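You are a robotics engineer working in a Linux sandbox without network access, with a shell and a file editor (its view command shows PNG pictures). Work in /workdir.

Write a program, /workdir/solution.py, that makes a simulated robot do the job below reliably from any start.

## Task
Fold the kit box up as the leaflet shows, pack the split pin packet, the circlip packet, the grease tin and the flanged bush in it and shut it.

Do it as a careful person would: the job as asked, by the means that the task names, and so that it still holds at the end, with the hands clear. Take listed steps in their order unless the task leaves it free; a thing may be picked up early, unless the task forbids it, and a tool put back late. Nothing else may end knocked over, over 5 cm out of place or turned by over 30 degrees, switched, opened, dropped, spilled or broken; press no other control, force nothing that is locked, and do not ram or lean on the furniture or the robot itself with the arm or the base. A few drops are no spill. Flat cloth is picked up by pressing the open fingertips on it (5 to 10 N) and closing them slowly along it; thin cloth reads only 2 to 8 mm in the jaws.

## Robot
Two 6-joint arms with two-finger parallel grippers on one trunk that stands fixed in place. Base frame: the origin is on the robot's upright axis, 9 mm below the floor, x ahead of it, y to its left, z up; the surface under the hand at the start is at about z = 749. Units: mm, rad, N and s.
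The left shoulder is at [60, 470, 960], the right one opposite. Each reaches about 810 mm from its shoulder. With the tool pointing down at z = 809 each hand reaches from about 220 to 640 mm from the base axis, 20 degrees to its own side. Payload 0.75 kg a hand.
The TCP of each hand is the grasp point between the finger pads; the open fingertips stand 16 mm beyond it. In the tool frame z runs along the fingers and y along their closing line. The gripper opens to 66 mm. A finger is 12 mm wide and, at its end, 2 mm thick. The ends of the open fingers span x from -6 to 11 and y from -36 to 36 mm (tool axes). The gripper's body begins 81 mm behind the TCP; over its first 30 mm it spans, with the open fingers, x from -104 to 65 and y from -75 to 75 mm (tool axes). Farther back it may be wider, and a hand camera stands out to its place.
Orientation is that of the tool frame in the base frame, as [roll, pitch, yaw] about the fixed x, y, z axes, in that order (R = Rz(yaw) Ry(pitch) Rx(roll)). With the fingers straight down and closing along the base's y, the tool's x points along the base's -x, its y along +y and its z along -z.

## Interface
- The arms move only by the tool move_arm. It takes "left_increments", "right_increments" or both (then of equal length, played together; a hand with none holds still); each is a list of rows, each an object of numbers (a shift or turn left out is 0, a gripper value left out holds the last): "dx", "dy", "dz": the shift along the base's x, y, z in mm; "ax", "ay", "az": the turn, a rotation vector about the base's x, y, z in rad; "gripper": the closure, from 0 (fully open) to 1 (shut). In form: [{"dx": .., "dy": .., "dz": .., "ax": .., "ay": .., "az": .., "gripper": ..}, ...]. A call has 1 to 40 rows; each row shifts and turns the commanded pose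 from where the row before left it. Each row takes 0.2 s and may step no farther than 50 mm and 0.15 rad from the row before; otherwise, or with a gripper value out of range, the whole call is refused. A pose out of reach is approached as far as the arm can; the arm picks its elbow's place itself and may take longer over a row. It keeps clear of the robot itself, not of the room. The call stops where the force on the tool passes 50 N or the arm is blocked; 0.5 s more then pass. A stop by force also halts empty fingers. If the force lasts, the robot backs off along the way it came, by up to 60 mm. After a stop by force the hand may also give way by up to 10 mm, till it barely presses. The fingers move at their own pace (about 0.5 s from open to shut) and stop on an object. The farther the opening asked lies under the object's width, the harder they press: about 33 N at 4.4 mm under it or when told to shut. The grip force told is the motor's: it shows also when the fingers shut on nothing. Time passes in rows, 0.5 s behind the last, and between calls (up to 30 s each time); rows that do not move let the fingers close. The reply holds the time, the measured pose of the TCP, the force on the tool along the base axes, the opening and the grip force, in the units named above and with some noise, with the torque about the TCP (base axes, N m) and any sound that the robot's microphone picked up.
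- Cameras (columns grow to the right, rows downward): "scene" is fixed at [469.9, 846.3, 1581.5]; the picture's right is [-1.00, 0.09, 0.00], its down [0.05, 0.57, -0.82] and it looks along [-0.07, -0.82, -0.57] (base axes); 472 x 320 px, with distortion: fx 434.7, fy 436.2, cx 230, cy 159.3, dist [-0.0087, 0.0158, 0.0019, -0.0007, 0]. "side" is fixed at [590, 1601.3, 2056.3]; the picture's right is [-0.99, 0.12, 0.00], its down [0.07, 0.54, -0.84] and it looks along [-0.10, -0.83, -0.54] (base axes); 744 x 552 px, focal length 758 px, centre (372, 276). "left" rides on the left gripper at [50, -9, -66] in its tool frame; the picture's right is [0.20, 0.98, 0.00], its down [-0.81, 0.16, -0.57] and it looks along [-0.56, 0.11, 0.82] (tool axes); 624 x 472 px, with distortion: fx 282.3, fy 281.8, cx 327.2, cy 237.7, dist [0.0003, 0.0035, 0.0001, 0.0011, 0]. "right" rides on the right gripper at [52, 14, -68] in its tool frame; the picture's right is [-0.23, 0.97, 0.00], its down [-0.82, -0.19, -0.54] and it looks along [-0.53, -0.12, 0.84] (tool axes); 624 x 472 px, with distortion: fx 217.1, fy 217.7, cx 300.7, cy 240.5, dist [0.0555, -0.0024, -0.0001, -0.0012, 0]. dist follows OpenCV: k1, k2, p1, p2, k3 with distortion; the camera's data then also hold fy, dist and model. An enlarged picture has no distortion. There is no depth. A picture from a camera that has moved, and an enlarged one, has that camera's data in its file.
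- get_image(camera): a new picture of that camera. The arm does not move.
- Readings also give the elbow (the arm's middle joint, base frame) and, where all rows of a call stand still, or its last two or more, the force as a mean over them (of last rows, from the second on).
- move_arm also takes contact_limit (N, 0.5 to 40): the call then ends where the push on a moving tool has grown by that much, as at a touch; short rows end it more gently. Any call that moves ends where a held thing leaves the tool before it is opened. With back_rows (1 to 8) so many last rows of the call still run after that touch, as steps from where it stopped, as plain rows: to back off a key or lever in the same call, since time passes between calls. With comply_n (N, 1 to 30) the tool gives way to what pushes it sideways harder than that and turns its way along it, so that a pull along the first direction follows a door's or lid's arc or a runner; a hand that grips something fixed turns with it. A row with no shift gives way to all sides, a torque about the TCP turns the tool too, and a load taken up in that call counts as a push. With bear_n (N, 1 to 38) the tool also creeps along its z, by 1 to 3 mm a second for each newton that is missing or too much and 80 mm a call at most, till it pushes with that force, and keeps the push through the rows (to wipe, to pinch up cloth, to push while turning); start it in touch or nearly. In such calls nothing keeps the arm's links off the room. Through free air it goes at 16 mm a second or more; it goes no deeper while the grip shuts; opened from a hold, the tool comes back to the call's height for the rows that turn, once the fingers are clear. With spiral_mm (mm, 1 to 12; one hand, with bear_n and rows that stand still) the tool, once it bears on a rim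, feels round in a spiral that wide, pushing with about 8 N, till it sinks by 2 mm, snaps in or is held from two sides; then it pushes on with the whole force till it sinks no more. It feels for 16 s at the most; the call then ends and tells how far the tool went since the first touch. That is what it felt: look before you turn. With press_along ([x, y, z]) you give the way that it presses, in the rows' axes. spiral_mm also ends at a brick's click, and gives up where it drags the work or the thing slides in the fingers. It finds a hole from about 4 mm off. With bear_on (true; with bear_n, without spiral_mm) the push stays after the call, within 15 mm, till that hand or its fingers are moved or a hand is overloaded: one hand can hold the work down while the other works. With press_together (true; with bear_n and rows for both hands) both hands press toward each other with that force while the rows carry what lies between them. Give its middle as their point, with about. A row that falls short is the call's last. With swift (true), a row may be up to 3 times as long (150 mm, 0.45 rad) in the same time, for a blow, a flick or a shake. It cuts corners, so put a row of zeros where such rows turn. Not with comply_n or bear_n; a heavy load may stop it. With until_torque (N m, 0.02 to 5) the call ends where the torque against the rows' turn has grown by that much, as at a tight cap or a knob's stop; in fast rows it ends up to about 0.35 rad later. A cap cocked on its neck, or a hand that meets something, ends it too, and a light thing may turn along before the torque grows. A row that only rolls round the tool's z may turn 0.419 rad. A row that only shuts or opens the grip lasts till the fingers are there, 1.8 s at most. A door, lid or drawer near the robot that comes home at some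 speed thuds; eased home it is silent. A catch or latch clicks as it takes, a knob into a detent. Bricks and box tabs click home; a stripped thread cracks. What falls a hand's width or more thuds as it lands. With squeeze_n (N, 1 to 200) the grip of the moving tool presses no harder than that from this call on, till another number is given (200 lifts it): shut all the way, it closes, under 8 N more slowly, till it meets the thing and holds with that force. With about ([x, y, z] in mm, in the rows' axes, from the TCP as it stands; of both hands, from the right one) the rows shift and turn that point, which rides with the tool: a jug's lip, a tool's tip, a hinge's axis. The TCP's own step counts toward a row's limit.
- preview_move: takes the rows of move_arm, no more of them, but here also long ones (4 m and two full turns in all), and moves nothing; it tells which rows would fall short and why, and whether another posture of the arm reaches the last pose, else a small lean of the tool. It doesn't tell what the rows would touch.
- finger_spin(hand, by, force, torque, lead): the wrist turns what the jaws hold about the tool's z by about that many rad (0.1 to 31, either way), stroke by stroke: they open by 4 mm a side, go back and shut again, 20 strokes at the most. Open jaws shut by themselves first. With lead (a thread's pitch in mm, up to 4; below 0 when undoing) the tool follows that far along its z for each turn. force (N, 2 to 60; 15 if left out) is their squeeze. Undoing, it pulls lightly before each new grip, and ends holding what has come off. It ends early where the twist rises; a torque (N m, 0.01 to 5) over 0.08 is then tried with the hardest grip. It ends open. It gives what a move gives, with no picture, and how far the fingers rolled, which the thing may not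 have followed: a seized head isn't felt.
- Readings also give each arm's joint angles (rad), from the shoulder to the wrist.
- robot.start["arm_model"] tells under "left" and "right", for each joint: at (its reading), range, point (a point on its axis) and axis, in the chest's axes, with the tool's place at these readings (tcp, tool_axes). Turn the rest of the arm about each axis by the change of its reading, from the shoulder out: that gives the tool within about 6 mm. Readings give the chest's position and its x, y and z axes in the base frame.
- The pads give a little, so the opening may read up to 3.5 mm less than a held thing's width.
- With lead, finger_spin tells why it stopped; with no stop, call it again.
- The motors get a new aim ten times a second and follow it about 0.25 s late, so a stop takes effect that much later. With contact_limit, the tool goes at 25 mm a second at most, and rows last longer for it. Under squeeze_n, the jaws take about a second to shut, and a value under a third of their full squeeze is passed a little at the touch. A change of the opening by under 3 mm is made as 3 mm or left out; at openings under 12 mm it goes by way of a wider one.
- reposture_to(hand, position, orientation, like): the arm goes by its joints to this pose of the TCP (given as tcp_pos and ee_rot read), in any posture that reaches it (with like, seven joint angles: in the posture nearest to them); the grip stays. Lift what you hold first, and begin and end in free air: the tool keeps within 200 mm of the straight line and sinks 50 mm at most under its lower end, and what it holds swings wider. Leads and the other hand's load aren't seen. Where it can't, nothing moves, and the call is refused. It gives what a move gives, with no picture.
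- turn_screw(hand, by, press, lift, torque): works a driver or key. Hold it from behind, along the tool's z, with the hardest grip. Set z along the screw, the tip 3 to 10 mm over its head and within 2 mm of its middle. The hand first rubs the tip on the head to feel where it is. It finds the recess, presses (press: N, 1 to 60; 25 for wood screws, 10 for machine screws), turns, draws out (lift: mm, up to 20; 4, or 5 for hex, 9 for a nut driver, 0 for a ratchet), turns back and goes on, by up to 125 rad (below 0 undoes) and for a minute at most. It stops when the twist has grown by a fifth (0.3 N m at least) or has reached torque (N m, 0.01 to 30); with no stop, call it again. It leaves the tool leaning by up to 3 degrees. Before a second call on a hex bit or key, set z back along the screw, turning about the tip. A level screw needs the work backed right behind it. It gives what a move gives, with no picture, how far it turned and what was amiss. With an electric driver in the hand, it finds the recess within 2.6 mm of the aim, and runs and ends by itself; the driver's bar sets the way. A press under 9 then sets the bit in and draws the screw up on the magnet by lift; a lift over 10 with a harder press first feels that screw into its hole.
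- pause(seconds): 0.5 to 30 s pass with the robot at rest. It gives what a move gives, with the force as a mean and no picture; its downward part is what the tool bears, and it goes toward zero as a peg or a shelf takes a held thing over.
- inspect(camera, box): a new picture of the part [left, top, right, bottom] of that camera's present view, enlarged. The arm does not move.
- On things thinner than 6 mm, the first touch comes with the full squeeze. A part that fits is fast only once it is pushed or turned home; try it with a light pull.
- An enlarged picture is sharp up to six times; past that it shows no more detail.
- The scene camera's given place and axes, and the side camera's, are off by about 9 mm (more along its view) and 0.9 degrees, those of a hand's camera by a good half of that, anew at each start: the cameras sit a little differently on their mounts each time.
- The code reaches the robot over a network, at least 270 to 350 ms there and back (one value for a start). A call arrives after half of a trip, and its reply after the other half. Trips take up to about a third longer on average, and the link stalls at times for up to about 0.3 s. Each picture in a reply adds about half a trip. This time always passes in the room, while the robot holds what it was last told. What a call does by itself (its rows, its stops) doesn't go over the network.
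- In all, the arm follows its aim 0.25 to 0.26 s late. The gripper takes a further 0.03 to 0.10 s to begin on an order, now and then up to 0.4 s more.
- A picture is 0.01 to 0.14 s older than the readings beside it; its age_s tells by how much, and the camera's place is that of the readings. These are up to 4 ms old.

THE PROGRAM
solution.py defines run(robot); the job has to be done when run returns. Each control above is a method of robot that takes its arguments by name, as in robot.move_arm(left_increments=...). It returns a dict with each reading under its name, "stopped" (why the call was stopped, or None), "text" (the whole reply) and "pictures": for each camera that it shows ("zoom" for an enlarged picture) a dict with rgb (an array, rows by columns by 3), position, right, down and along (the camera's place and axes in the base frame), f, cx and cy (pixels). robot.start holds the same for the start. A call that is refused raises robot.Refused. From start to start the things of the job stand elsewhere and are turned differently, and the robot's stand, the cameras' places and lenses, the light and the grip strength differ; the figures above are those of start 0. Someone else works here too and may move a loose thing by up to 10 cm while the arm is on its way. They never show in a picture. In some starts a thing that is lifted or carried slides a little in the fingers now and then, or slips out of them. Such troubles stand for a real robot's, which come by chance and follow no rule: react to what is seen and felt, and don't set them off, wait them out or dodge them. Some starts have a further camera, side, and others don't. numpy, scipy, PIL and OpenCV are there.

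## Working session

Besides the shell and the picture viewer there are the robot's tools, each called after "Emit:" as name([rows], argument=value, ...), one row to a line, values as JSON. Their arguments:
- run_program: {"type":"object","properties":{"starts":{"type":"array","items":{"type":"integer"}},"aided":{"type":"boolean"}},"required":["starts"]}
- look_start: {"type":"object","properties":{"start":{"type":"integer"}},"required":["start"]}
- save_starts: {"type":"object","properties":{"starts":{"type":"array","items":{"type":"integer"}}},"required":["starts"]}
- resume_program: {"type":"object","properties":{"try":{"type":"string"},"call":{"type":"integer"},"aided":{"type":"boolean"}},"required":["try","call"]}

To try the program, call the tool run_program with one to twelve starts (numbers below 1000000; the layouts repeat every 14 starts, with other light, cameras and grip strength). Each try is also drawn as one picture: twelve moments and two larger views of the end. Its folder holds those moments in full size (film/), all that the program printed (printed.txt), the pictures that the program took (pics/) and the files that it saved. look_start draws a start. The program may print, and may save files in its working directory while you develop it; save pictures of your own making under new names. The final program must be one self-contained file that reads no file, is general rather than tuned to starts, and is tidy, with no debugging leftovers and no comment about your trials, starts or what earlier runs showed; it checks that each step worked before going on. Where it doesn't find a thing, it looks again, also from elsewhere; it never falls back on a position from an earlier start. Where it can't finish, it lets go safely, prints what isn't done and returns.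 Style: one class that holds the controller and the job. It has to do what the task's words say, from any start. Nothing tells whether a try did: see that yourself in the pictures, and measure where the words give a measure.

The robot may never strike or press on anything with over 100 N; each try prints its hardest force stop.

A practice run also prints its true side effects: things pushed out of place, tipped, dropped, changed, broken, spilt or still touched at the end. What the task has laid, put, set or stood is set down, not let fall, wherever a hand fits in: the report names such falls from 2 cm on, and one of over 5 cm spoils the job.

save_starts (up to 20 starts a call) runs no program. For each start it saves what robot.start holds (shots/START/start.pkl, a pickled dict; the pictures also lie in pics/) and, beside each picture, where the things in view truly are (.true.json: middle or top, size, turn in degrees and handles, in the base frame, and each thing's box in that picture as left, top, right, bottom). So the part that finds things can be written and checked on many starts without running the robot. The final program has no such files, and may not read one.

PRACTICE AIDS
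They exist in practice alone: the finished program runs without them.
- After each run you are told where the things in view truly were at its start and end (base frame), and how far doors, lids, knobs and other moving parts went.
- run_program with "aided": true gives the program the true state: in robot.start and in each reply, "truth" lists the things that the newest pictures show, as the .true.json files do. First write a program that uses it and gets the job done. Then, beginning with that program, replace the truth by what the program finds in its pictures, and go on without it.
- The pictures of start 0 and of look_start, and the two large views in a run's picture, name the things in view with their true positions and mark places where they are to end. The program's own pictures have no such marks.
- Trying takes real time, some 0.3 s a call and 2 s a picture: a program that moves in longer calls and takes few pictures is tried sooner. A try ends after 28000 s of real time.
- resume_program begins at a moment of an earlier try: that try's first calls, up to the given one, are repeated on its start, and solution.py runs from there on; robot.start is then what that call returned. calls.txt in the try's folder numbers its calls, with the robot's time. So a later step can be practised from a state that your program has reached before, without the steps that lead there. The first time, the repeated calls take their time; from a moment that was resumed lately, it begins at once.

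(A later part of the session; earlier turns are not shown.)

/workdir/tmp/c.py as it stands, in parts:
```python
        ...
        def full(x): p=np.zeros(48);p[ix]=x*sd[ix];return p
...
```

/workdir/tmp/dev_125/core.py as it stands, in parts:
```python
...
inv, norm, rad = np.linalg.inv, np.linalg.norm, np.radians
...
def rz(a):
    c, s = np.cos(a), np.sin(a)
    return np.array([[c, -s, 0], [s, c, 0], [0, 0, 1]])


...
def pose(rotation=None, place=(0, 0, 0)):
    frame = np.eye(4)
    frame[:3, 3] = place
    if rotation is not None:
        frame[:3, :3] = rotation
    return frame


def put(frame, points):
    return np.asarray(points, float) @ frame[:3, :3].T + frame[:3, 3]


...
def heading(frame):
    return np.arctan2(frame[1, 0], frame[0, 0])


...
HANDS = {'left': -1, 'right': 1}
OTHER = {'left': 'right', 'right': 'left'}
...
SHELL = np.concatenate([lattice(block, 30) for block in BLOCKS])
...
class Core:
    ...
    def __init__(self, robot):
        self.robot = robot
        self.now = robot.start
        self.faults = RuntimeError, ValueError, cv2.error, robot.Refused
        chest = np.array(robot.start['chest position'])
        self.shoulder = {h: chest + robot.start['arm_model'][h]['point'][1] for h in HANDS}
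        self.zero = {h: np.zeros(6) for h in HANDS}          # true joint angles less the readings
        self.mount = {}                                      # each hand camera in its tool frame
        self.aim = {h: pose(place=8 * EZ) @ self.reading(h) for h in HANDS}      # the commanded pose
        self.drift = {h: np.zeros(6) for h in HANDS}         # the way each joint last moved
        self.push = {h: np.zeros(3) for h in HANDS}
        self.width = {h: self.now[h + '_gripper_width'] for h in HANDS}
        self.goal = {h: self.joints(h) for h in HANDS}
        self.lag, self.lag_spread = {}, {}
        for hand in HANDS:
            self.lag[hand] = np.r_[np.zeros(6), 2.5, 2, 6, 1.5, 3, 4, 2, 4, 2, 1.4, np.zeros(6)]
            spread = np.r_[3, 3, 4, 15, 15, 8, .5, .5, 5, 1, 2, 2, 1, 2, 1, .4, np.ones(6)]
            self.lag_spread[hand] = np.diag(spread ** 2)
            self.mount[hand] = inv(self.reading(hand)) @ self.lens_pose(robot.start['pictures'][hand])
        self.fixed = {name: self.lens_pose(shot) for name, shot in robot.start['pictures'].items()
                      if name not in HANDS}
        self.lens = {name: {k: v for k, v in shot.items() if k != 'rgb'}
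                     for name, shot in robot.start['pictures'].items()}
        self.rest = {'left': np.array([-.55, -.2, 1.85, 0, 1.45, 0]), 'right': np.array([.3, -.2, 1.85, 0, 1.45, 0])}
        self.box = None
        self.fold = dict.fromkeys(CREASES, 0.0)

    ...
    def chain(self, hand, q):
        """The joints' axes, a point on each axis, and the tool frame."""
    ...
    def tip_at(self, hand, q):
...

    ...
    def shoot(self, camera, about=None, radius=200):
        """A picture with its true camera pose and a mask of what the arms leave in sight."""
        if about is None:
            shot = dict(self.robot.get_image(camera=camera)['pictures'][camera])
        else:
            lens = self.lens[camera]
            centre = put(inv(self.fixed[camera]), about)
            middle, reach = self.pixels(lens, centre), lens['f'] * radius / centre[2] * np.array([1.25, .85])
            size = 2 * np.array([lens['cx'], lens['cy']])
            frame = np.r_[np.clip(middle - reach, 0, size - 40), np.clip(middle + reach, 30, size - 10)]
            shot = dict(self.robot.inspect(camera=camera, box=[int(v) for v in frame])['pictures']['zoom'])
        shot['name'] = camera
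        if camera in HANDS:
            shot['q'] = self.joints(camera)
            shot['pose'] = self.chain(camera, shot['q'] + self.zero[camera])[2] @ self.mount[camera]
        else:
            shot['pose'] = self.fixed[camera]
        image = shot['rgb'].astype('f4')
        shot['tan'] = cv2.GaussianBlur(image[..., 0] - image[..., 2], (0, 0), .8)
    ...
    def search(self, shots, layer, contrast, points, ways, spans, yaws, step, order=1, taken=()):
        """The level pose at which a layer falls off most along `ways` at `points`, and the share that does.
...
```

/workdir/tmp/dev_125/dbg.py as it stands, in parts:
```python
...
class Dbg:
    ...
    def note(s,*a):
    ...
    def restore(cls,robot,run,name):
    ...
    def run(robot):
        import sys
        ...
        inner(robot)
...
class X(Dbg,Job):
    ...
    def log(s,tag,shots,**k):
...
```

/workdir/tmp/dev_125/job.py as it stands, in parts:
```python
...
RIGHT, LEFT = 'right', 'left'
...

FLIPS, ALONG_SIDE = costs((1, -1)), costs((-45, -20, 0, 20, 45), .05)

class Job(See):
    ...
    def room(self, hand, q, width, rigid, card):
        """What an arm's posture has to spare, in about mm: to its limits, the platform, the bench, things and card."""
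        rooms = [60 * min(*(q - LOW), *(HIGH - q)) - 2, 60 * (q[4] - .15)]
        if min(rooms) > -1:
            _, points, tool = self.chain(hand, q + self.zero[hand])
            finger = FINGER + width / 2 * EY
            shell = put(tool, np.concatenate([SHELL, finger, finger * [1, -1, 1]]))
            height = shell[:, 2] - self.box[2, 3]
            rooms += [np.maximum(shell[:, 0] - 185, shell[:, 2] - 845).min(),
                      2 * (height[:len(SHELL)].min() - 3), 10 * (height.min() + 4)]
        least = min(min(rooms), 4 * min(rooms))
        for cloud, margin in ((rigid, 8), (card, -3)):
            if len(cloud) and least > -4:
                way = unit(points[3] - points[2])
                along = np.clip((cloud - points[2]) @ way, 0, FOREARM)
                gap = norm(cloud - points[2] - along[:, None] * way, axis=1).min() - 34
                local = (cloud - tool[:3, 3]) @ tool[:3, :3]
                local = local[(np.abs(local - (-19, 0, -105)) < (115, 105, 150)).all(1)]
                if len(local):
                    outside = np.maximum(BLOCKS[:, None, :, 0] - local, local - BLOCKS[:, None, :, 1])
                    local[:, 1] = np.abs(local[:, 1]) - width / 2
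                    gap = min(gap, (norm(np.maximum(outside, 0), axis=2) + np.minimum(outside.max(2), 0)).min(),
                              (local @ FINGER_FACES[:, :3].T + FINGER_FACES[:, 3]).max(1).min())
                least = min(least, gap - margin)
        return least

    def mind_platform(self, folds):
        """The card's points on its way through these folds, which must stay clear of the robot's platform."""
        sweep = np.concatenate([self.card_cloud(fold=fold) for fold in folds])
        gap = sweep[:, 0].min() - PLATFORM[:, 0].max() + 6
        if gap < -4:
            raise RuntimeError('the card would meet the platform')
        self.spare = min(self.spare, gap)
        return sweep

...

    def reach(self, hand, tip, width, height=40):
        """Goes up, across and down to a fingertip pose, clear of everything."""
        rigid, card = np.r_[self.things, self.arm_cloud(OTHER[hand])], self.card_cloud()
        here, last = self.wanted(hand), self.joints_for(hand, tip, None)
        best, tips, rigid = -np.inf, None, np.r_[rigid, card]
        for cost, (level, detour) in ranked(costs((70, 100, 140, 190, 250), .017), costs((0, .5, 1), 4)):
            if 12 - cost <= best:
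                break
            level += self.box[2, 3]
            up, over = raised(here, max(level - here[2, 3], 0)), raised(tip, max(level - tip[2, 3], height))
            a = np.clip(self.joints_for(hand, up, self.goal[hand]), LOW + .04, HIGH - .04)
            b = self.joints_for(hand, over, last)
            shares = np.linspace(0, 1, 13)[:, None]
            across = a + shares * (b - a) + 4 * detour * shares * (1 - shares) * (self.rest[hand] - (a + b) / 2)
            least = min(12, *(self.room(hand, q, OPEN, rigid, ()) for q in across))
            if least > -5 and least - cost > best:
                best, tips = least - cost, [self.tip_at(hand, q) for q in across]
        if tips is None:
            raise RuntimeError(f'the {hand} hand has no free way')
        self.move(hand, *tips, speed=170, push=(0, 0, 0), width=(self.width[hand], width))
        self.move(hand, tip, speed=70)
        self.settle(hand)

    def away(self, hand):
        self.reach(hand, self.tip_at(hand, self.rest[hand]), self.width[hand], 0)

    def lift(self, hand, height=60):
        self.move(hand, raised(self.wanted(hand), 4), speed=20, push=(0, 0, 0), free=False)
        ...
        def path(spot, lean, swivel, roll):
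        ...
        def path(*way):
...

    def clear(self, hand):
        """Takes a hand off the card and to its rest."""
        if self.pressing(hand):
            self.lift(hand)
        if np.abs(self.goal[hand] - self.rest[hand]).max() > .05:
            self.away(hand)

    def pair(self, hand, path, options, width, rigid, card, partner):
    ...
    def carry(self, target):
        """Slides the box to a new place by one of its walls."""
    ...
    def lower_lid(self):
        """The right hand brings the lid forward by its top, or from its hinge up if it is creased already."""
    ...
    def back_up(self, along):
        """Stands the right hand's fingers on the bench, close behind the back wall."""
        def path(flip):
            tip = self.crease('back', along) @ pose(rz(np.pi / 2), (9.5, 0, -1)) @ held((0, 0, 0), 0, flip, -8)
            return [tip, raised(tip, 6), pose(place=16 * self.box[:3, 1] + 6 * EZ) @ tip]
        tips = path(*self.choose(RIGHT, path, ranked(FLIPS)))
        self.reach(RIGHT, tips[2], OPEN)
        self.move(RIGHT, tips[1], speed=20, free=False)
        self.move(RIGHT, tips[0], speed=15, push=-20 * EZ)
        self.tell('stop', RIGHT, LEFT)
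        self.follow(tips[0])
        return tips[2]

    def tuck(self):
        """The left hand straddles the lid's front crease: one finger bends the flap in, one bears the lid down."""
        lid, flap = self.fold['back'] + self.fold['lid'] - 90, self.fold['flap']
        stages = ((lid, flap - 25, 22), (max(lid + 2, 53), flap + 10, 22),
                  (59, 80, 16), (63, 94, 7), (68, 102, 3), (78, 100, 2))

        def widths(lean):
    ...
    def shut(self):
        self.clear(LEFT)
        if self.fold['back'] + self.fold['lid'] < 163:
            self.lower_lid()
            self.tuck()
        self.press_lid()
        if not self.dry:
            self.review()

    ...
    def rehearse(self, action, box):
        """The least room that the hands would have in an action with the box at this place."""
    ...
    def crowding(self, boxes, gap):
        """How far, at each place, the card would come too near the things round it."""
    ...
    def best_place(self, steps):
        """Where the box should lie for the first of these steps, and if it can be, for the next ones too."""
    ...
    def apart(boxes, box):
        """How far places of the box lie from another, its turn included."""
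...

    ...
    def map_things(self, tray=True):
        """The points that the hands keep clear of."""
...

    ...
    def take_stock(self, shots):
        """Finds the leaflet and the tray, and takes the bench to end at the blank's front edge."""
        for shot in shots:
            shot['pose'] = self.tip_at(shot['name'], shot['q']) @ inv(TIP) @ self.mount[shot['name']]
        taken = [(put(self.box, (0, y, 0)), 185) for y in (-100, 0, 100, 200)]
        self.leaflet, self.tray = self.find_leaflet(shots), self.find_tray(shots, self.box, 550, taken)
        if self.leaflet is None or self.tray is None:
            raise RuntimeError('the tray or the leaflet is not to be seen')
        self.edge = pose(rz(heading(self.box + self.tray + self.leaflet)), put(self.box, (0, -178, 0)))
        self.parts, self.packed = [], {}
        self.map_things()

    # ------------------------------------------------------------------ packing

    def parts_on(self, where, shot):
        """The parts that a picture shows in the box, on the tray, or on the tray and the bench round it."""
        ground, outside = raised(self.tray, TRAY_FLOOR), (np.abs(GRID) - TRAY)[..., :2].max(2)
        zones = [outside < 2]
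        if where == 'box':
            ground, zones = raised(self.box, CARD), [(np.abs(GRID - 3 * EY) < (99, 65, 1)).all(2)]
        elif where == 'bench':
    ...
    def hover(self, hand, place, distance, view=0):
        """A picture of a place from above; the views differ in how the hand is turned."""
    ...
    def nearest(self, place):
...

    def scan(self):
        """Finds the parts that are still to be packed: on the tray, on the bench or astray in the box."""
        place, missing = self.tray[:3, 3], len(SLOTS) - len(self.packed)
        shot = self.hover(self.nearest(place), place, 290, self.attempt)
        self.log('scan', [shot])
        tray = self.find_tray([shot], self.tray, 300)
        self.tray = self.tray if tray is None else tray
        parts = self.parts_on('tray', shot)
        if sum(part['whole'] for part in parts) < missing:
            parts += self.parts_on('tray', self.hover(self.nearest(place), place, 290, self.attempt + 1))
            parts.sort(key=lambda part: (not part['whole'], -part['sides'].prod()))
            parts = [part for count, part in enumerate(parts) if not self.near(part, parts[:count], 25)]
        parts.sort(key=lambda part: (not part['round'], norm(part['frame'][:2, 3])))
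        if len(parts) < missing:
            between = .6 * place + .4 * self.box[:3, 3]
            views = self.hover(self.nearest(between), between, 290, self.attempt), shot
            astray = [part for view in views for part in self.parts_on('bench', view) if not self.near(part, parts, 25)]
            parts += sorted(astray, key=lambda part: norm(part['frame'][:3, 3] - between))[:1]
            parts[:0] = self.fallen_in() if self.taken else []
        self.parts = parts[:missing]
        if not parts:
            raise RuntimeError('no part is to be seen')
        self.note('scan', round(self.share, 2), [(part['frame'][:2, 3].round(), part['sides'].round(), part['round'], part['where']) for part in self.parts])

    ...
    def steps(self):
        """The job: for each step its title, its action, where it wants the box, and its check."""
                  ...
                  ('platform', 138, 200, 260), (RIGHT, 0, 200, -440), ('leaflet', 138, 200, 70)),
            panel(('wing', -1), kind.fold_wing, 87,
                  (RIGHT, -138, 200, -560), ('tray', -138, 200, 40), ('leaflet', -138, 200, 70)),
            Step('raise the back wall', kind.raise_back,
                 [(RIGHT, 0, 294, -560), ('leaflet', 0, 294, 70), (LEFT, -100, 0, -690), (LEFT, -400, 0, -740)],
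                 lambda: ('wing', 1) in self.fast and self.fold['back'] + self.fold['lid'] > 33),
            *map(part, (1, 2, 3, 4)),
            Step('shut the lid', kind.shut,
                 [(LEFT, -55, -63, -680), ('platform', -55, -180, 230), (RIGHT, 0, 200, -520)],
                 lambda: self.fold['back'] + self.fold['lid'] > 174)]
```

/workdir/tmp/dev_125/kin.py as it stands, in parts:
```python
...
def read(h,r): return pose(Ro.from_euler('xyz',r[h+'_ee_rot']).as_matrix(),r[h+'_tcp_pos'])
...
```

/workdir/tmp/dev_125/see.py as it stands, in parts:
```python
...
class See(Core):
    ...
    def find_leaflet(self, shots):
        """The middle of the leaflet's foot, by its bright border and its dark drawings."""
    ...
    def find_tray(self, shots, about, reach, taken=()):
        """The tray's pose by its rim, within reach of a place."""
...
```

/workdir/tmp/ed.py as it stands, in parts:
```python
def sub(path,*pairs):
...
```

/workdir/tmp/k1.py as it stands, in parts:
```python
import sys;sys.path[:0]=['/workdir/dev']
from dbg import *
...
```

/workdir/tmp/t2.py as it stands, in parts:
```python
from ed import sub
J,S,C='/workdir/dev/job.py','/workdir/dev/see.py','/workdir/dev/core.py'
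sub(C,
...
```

```bash
cd /workdir; python - <<'E'
import sys;sys.path.insert(0,'tmp')
from ed import sub
sub('dev/core.py','''        self.lens = {name: {k: v for k, v in shot.items() if k != 'rgb'}
''','''        self.lens = {name: dict(shot, rgb=None, size=np.array(shot['rgb'].shape[1::-1]))
''','''            size = 2 * np.array([lens['cx'], lens['cy']])
            frame = np.r_[np.clip(middle - reach, 0, size - 40), np.clip(middle + reach, 30, size - 10)]
''','''            frame = np.r_[np.clip(middle - reach, 0, lens['size'] - 40), np.clip(middle + reach, 30, lens['size'] - 2)]
''')
sub('dev/job.py',
'''FLIPS, ALONG_SIDE = costs''','''def off_platform(points):
    return np.maximum(points[:, 0] - 185, points[:, 2] - 845).min()


FLIPS, ALONG_SIDE = costs''',
'''            rooms += [np.maximum(shell[:, 0] - 185, shell[:, 2] - 845).min(),
                      2 * (height[:len(SHELL)].min() - 3), 10 * (height.min() + 4)]
''','''            rooms += [2 * (height[:len(SHELL)].min() - 3), 10 * (height.min() + 4), off_platform(shell)]
            if rooms[-1] < 30:              # the robot itself keeps clear of the platform by its readings
                rooms.append(off_platform(put(self.chain(hand, q)[2], SHELL)) + 8)
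''',
'''    def mind_platform(self, folds):''','''    def mind_platform(self, folds, margin=-6):''',
'''PLATFORM[:, 0].max() + 6''','''PLATFORM[:, 0].max() - margin''',
'''    def reach(self, hand, tip, width, height=40):
        """Goes up, across and down to a fingertip pose, clear of everything."""
''','''    def route(self, hand, tip, height):
        """A way up and across till over a fingertip pose, clear of everything, or None."""
''',
'''        if tips is None:
            raise RuntimeError(f'the {hand} hand has no free way')
''','''        return tips

    def reach(self, hand, tip, width, height=40):
        """Goes up, across and down to a fingertip pose."""
        tips = self.route(hand, tip, height)
        if tips is None:
            raise RuntimeError(f'the {hand} hand has no free way')
''',
'''    def away(self, hand):
        self.reach(hand, self.tip_at(hand, self.rest[hand]), self.width[hand], 0)

''','',
'''    def clear(self, hand):
        """Takes a hand off the card and to its rest."""''','''    def clear(self, hand, first=True):
        """Takes a hand off the card and to its rest; if the other hand is in its way, that one goes before it."""''',
'''            self.away(hand)
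''','''            rest = self.tip_at(hand, self.rest[hand])
            if first and self.route(hand, rest, 0) is None:
                self.clear(OTHER[hand], False)
            self.reach(hand, rest, self.width[hand], 0)
''',
'''< 163:
            self.lower_lid()''','''< 163:
            self.mind_platform([{}], 12)
            self.lower_lid()''',
'''                 [(LEFT, -55, -63, -680), ('platform', -55, -180, 230), (RIGHT, 0, 200, -520)],''',
'''                 [(LEFT, -55, -63, -680), ('platform', -55, -180, 230), ('platform', 102, -72, 212),
                  (RIGHT, 0, 200, -520)],''',
("        taken = [(put(self.box, (0, y, 0)), 185)","    # ------------------------------------------------------------------ packing"),
'''        self.leaflet, self.parts, self.packed = self.find_leaflet(shots), [], {}
        if self.leaflet is None:
            raise RuntimeError('the leaflet is not to be seen')
        taken = [(put(self.box, (0, y, 0)), 185) for y in (-100, 0, 100, 200)]
        taken += [(put(self.leaflet, (x, y, 0)), 180) for x in (-150, 0, 150) for y in (110, 260)]
        for _ in range(3):
            self.tray = self.find_tray(shots, self.box, 550, taken)
            if self.tray is None:
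                break
            self.note('tray', self.tray[:2, 3], round(self.share, 2))
            taken.append((self.tray[:3, 3], 100))
            self.edge = pose(rz(heading(self.box + self.tray + self.leaflet)), put(self.box, (0, -178, 0)))
            self.map_things()
            if self.holds_parts():
                return self.map_things()
        raise RuntimeError('the tray is not to be seen')

    def holds_parts(self):
        """Whether a close look shows parts on what is taken for the tray."""
        try:
            return any(len(self.parts_on('tray', self.view_tray(view))) > 1 for view in (0, 1))
        except RuntimeError:
            return False
        finally:
            for hand in HANDS:
                self.clear(hand)

''',
'''    def scan(self):''','''    def view_tray(self, view):
        """A picture from over the tray, by which its place is renewed."""
        place = self.tray[:3, 3]
        shot = self.hover(self.nearest(place), place, 290, view)
        self.log('scan', [shot])
        tray = self.find_tray([shot], self.tray, 300)
        self.tray = self.tray if tray is None else tray
        self.note('tray', self.tray[:2, 3], round(self.share, 2))
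        return shot

    def scan(self):''',
'''        shot = self.hover(self.nearest(place), place, 290, self.attempt)
        self.log('scan', [shot])
        tray = self.find_tray([shot], self.tray, 300)
        self.tray = self.tray if tray is None else tray
''','''        shot = self.view_tray(self.attempt)
''')
E
cat > tmp/k2.py <<'E'
import sys;sys.path[:0]=['/workdir/dev']
from dbg import *
import re,time
class Rb: start={};Refused=RuntimeError
seen=set()
for f in sorted(glob.glob('runs/11[1-8]_start*/full.txt'),reverse=True):
    m=re.search(r'STEP 17 .* call (\d+)',open(f).read());run=f.split('/')[1];n=int(run.split('start')[1])
    if not m or not os.path.exists(f'runs/{run}/state_{m[1]}.pkl'): continue
    s=X.restore(Rb,run,m[1]);s.faults=(RuntimeError,);s.attempt=0;s.__dict__.setdefault('squared',())
    st=s.steps()[-1:];t=time.time();T=s.best_place(st)
    c=lambda B:put(B,(102,-72,0))[0]
    print(run,n%14,'x %.0f -> %.0f'%(c(s.box),c(T)),'true-believed %.1f'%(c(inv(s.off)@s.box)-c(s.box)),'move %.0f'%s.apart(s.box,T),s.tried,'crowd %.0f'%s.crowding(T[None],18)[0],'carry %.0f'%s.rehearse(lambda j:j.carry(T),s.box),'%.1fs'%(time.time()-t),flush=True)
E
timeout 550 python tmp/k2.py
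```

```text
Traceback (most recent call last):
  File "/workdir/tmp/k2.py", line 9, in <module>
    s=X.restore(Rb,run,m[1]);s.faults=(RuntimeError,);s.attempt=0;s.__dict__.setdefault('squared',())
  File "/workdir/dev/dbg.py", line 39, in restore
    s=cls.__new__(cls);d,n=pickle.load(open(f'/workdir/runs/{run}/state_{name}.pkl','rb'));s.__dict__.update(d);s.robot=Spy(robot);s.robot.n=n;s.__dict__.pop('last',0);return s
                           ~~~~~~~~~~~^^^^^^^^^^^^^^^^^^^^^^^^^^^^^^^^^^^^^^^^^^^^^^^^^^^^
AttributeError: Can't get attribute 'Refused' on <module '__main__' from '/workdir/tmp/k2.py'>
```

```bash
cd /workdir; cat tmp/k2.py; wc -l dev/*.py solution.py
```

```text
import sys;sys.path[:0]=['/workdir/dev']
from dbg import *
import re,time
class Rb: start={};Refused=RuntimeError
seen=set()
for f in sorted(glob.glob('runs/11[1-8]_start*/full.txt'),reverse=True):
    m=re.search(r'STEP 17 .* call (\d+)',open(f).read());run=f.split('/')[1];n=int(run.split('start')[1])
    if not m or not os.path.exists(f'runs/{run}/state_{m[1]}.pkl'): continue
    s=X.restore(Rb,run,m[1]);s.faults=(RuntimeError,);s.attempt=0;s.__dict__.setdefault('squared',())
    st=s.steps()[-1:];t=time.time();T=s.best_place(st)
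    c=lambda B:put(B,(102,-72,0))[0]
    print(run,n%14,'x %.0f -> %.0f'%(c(s.box),c(T)),'true-believed %.1f'%(c(inv(s.off)@s.box)-c(s.box)),'move %.0f'%s.apart(s.box,T),s.tried,'crowd %.0f'%s.crowding(T[None],18)[0],'carry %.0f'%s.rehearse(lambda j:j.carry(T),s.box),'%.1fs'%(time.time()-t),flush=True)
   681 dev/core.py
   133 dev/dbg.py
    67 dev/flat.py
  1531 dev/job.py
    57 dev/kin.py
   275 dev/see.py
  2378 solution.py
  5122 total
```

```bash
cd /workdir; diff -r tmp/dev_125 dev -x __pycache__
```

```text
diff -r -x __pycache__ tmp/dev_125/core.py dev/core.py
186c186
<         self.lens = {name: {k: v for k, v in shot.items() if k != 'rgb'}
---
>         self.lens = {name: dict(shot, rgb=None, size=np.array(shot['rgb'].shape[1::-1]))
436,437c436
<             size = 2 * np.array([lens['cx'], lens['cy']])
<             frame = np.r_[np.clip(middle - reach, 0, size - 40), np.clip(middle + reach, 30, size - 10)]
---
>             frame = np.r_[np.clip(middle - reach, 0, lens['size'] - 40), np.clip(middle + reach, 30, lens['size'] - 2)]
diff -r -x __pycache__ tmp/dev_125/job.py dev/job.py
46a47,50
> def off_platform(points):
>     return np.maximum(points[:, 0] - 185, points[:, 2] - 845).min()
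> 
> 
94,95c98,100
<             rooms += [np.maximum(shell[:, 0] - 185, shell[:, 2] - 845).min(),
<                       2 * (height[:len(SHELL)].min() - 3), 10 * (height.min() + 4)]
---
>             rooms += [2 * (height[:len(SHELL)].min() - 3), 10 * (height.min() + 4), off_platform(shell)]
>             if rooms[-1] < 30:              # the robot itself keeps clear of the platform by its readings
>                 rooms.append(off_platform(put(self.chain(hand, q)[2], SHELL)) + 8)
112c117
<     def mind_platform(self, folds):
---
>     def mind_platform(self, folds, margin=-6):
115c120
<         gap = sweep[:, 0].min() - PLATFORM[:, 0].max() + 6
---
>         gap = sweep[:, 0].min() - PLATFORM[:, 0].max() - margin
155,156c160,161
<     def reach(self, hand, tip, width, height=40):
<         """Goes up, across and down to a fingertip pose, clear of everything."""
---
>     def route(self, hand, tip, height):
>         """A way up and across till over a fingertip pose, clear of everything, or None."""
171a177,181
>         return tips
> 
>     def reach(self, hand, tip, width, height=40):
>         """Goes up, across and down to a fingertip pose."""
>         tips = self.route(hand, tip, height)
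178,180d187
<     def away(self, hand):
<         self.reach(hand, self.tip_at(hand, self.rest[hand]), self.width[hand], 0)
< 
379,380c386,387
<     def clear(self, hand):
<         """Takes a hand off the card and to its rest."""
---
>     def clear(self, hand, first=True):
>         """Takes a hand off the card and to its rest; if the other hand is in its way, that one goes before it."""
384c391,394
<             self.away(hand)
---
>             rest = self.tip_at(hand, self.rest[hand])
>             if first and self.route(hand, rest, 0) is None:
>                 self.clear(OTHER[hand], False)
>             self.reach(hand, rest, self.width[hand], 0)
915a926
>             self.mind_platform([{}], 12)
1077a1089,1091
>         self.leaflet, self.parts, self.packed = self.find_leaflet(shots), [], {}
>         if self.leaflet is None:
>             raise RuntimeError('the leaflet is not to be seen')
1079,1084c1093,1114
<         self.leaflet, self.tray = self.find_leaflet(shots), self.find_tray(shots, self.box, 550, taken)
<         if self.leaflet is None or self.tray is None:
<             raise RuntimeError('the tray or the leaflet is not to be seen')
<         self.edge = pose(rz(heading(self.box + self.tray + self.leaflet)), put(self.box, (0, -178, 0)))
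<         self.parts, self.packed = [], {}
<         self.map_things()
---
>         taken += [(put(self.leaflet, (x, y, 0)), 180) for x in (-150, 0, 150) for y in (110, 260)]
>         for _ in range(3):
>             self.tray = self.find_tray(shots, self.box, 550, taken)
>             if self.tray is None:
>                 break
>             self.note('tray', self.tray[:2, 3], round(self.share, 2))
>             taken.append((self.tray[:3, 3], 100))
>             self.edge = pose(rz(heading(self.box + self.tray + self.leaflet)), put(self.box, (0, -178, 0)))
>             self.map_things()
>             if self.holds_parts():
>                 return self.map_things()
>         raise RuntimeError('the tray is not to be seen')
> 
>     def holds_parts(self):
>         """Whether a close look shows parts on what is taken for the tray."""
>         try:
>             return any(len(self.parts_on('tray', self.view_tray(view))) > 1 for view in (0, 1))
>         except RuntimeError:
>             return False
>         finally:
>             for hand in HANDS:
>                 self.clear(hand)
1117,1120c1147,1150
<     def scan(self):
<         """Finds the parts that are still to be packed: on the tray, on the bench or astray in the box."""
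<         place, missing = self.tray[:3, 3], len(SLOTS) - len(self.packed)
<         shot = self.hover(self.nearest(place), place, 290, self.attempt)
---
>     def view_tray(self, view):
>         """A picture from over the tray, by which its place is renewed."""
>         place = self.tray[:3, 3]
>         shot = self.hover(self.nearest(place), place, 290, view)
1123a1154,1160
>         self.note('tray', self.tray[:2, 3], round(self.share, 2))
>         return shot
> 
>     def scan(self):
>         """Finds the parts that are still to be packed: on the tray, on the bench or astray in the box."""
>         place, missing = self.tray[:3, 3], len(SLOTS) - len(self.packed)
>         shot = self.view_tray(self.attempt)
1492c1529,1530
<                  [(LEFT, -55, -63, -680), ('platform', -55, -180, 230), (RIGHT, 0, 200, -520)],
---
>                  [(LEFT, -55, -63, -680), ('platform', -55, -180, 230), ('platform', 102, -72, 212),
>                   (RIGHT, 0, 200, -520)],
```

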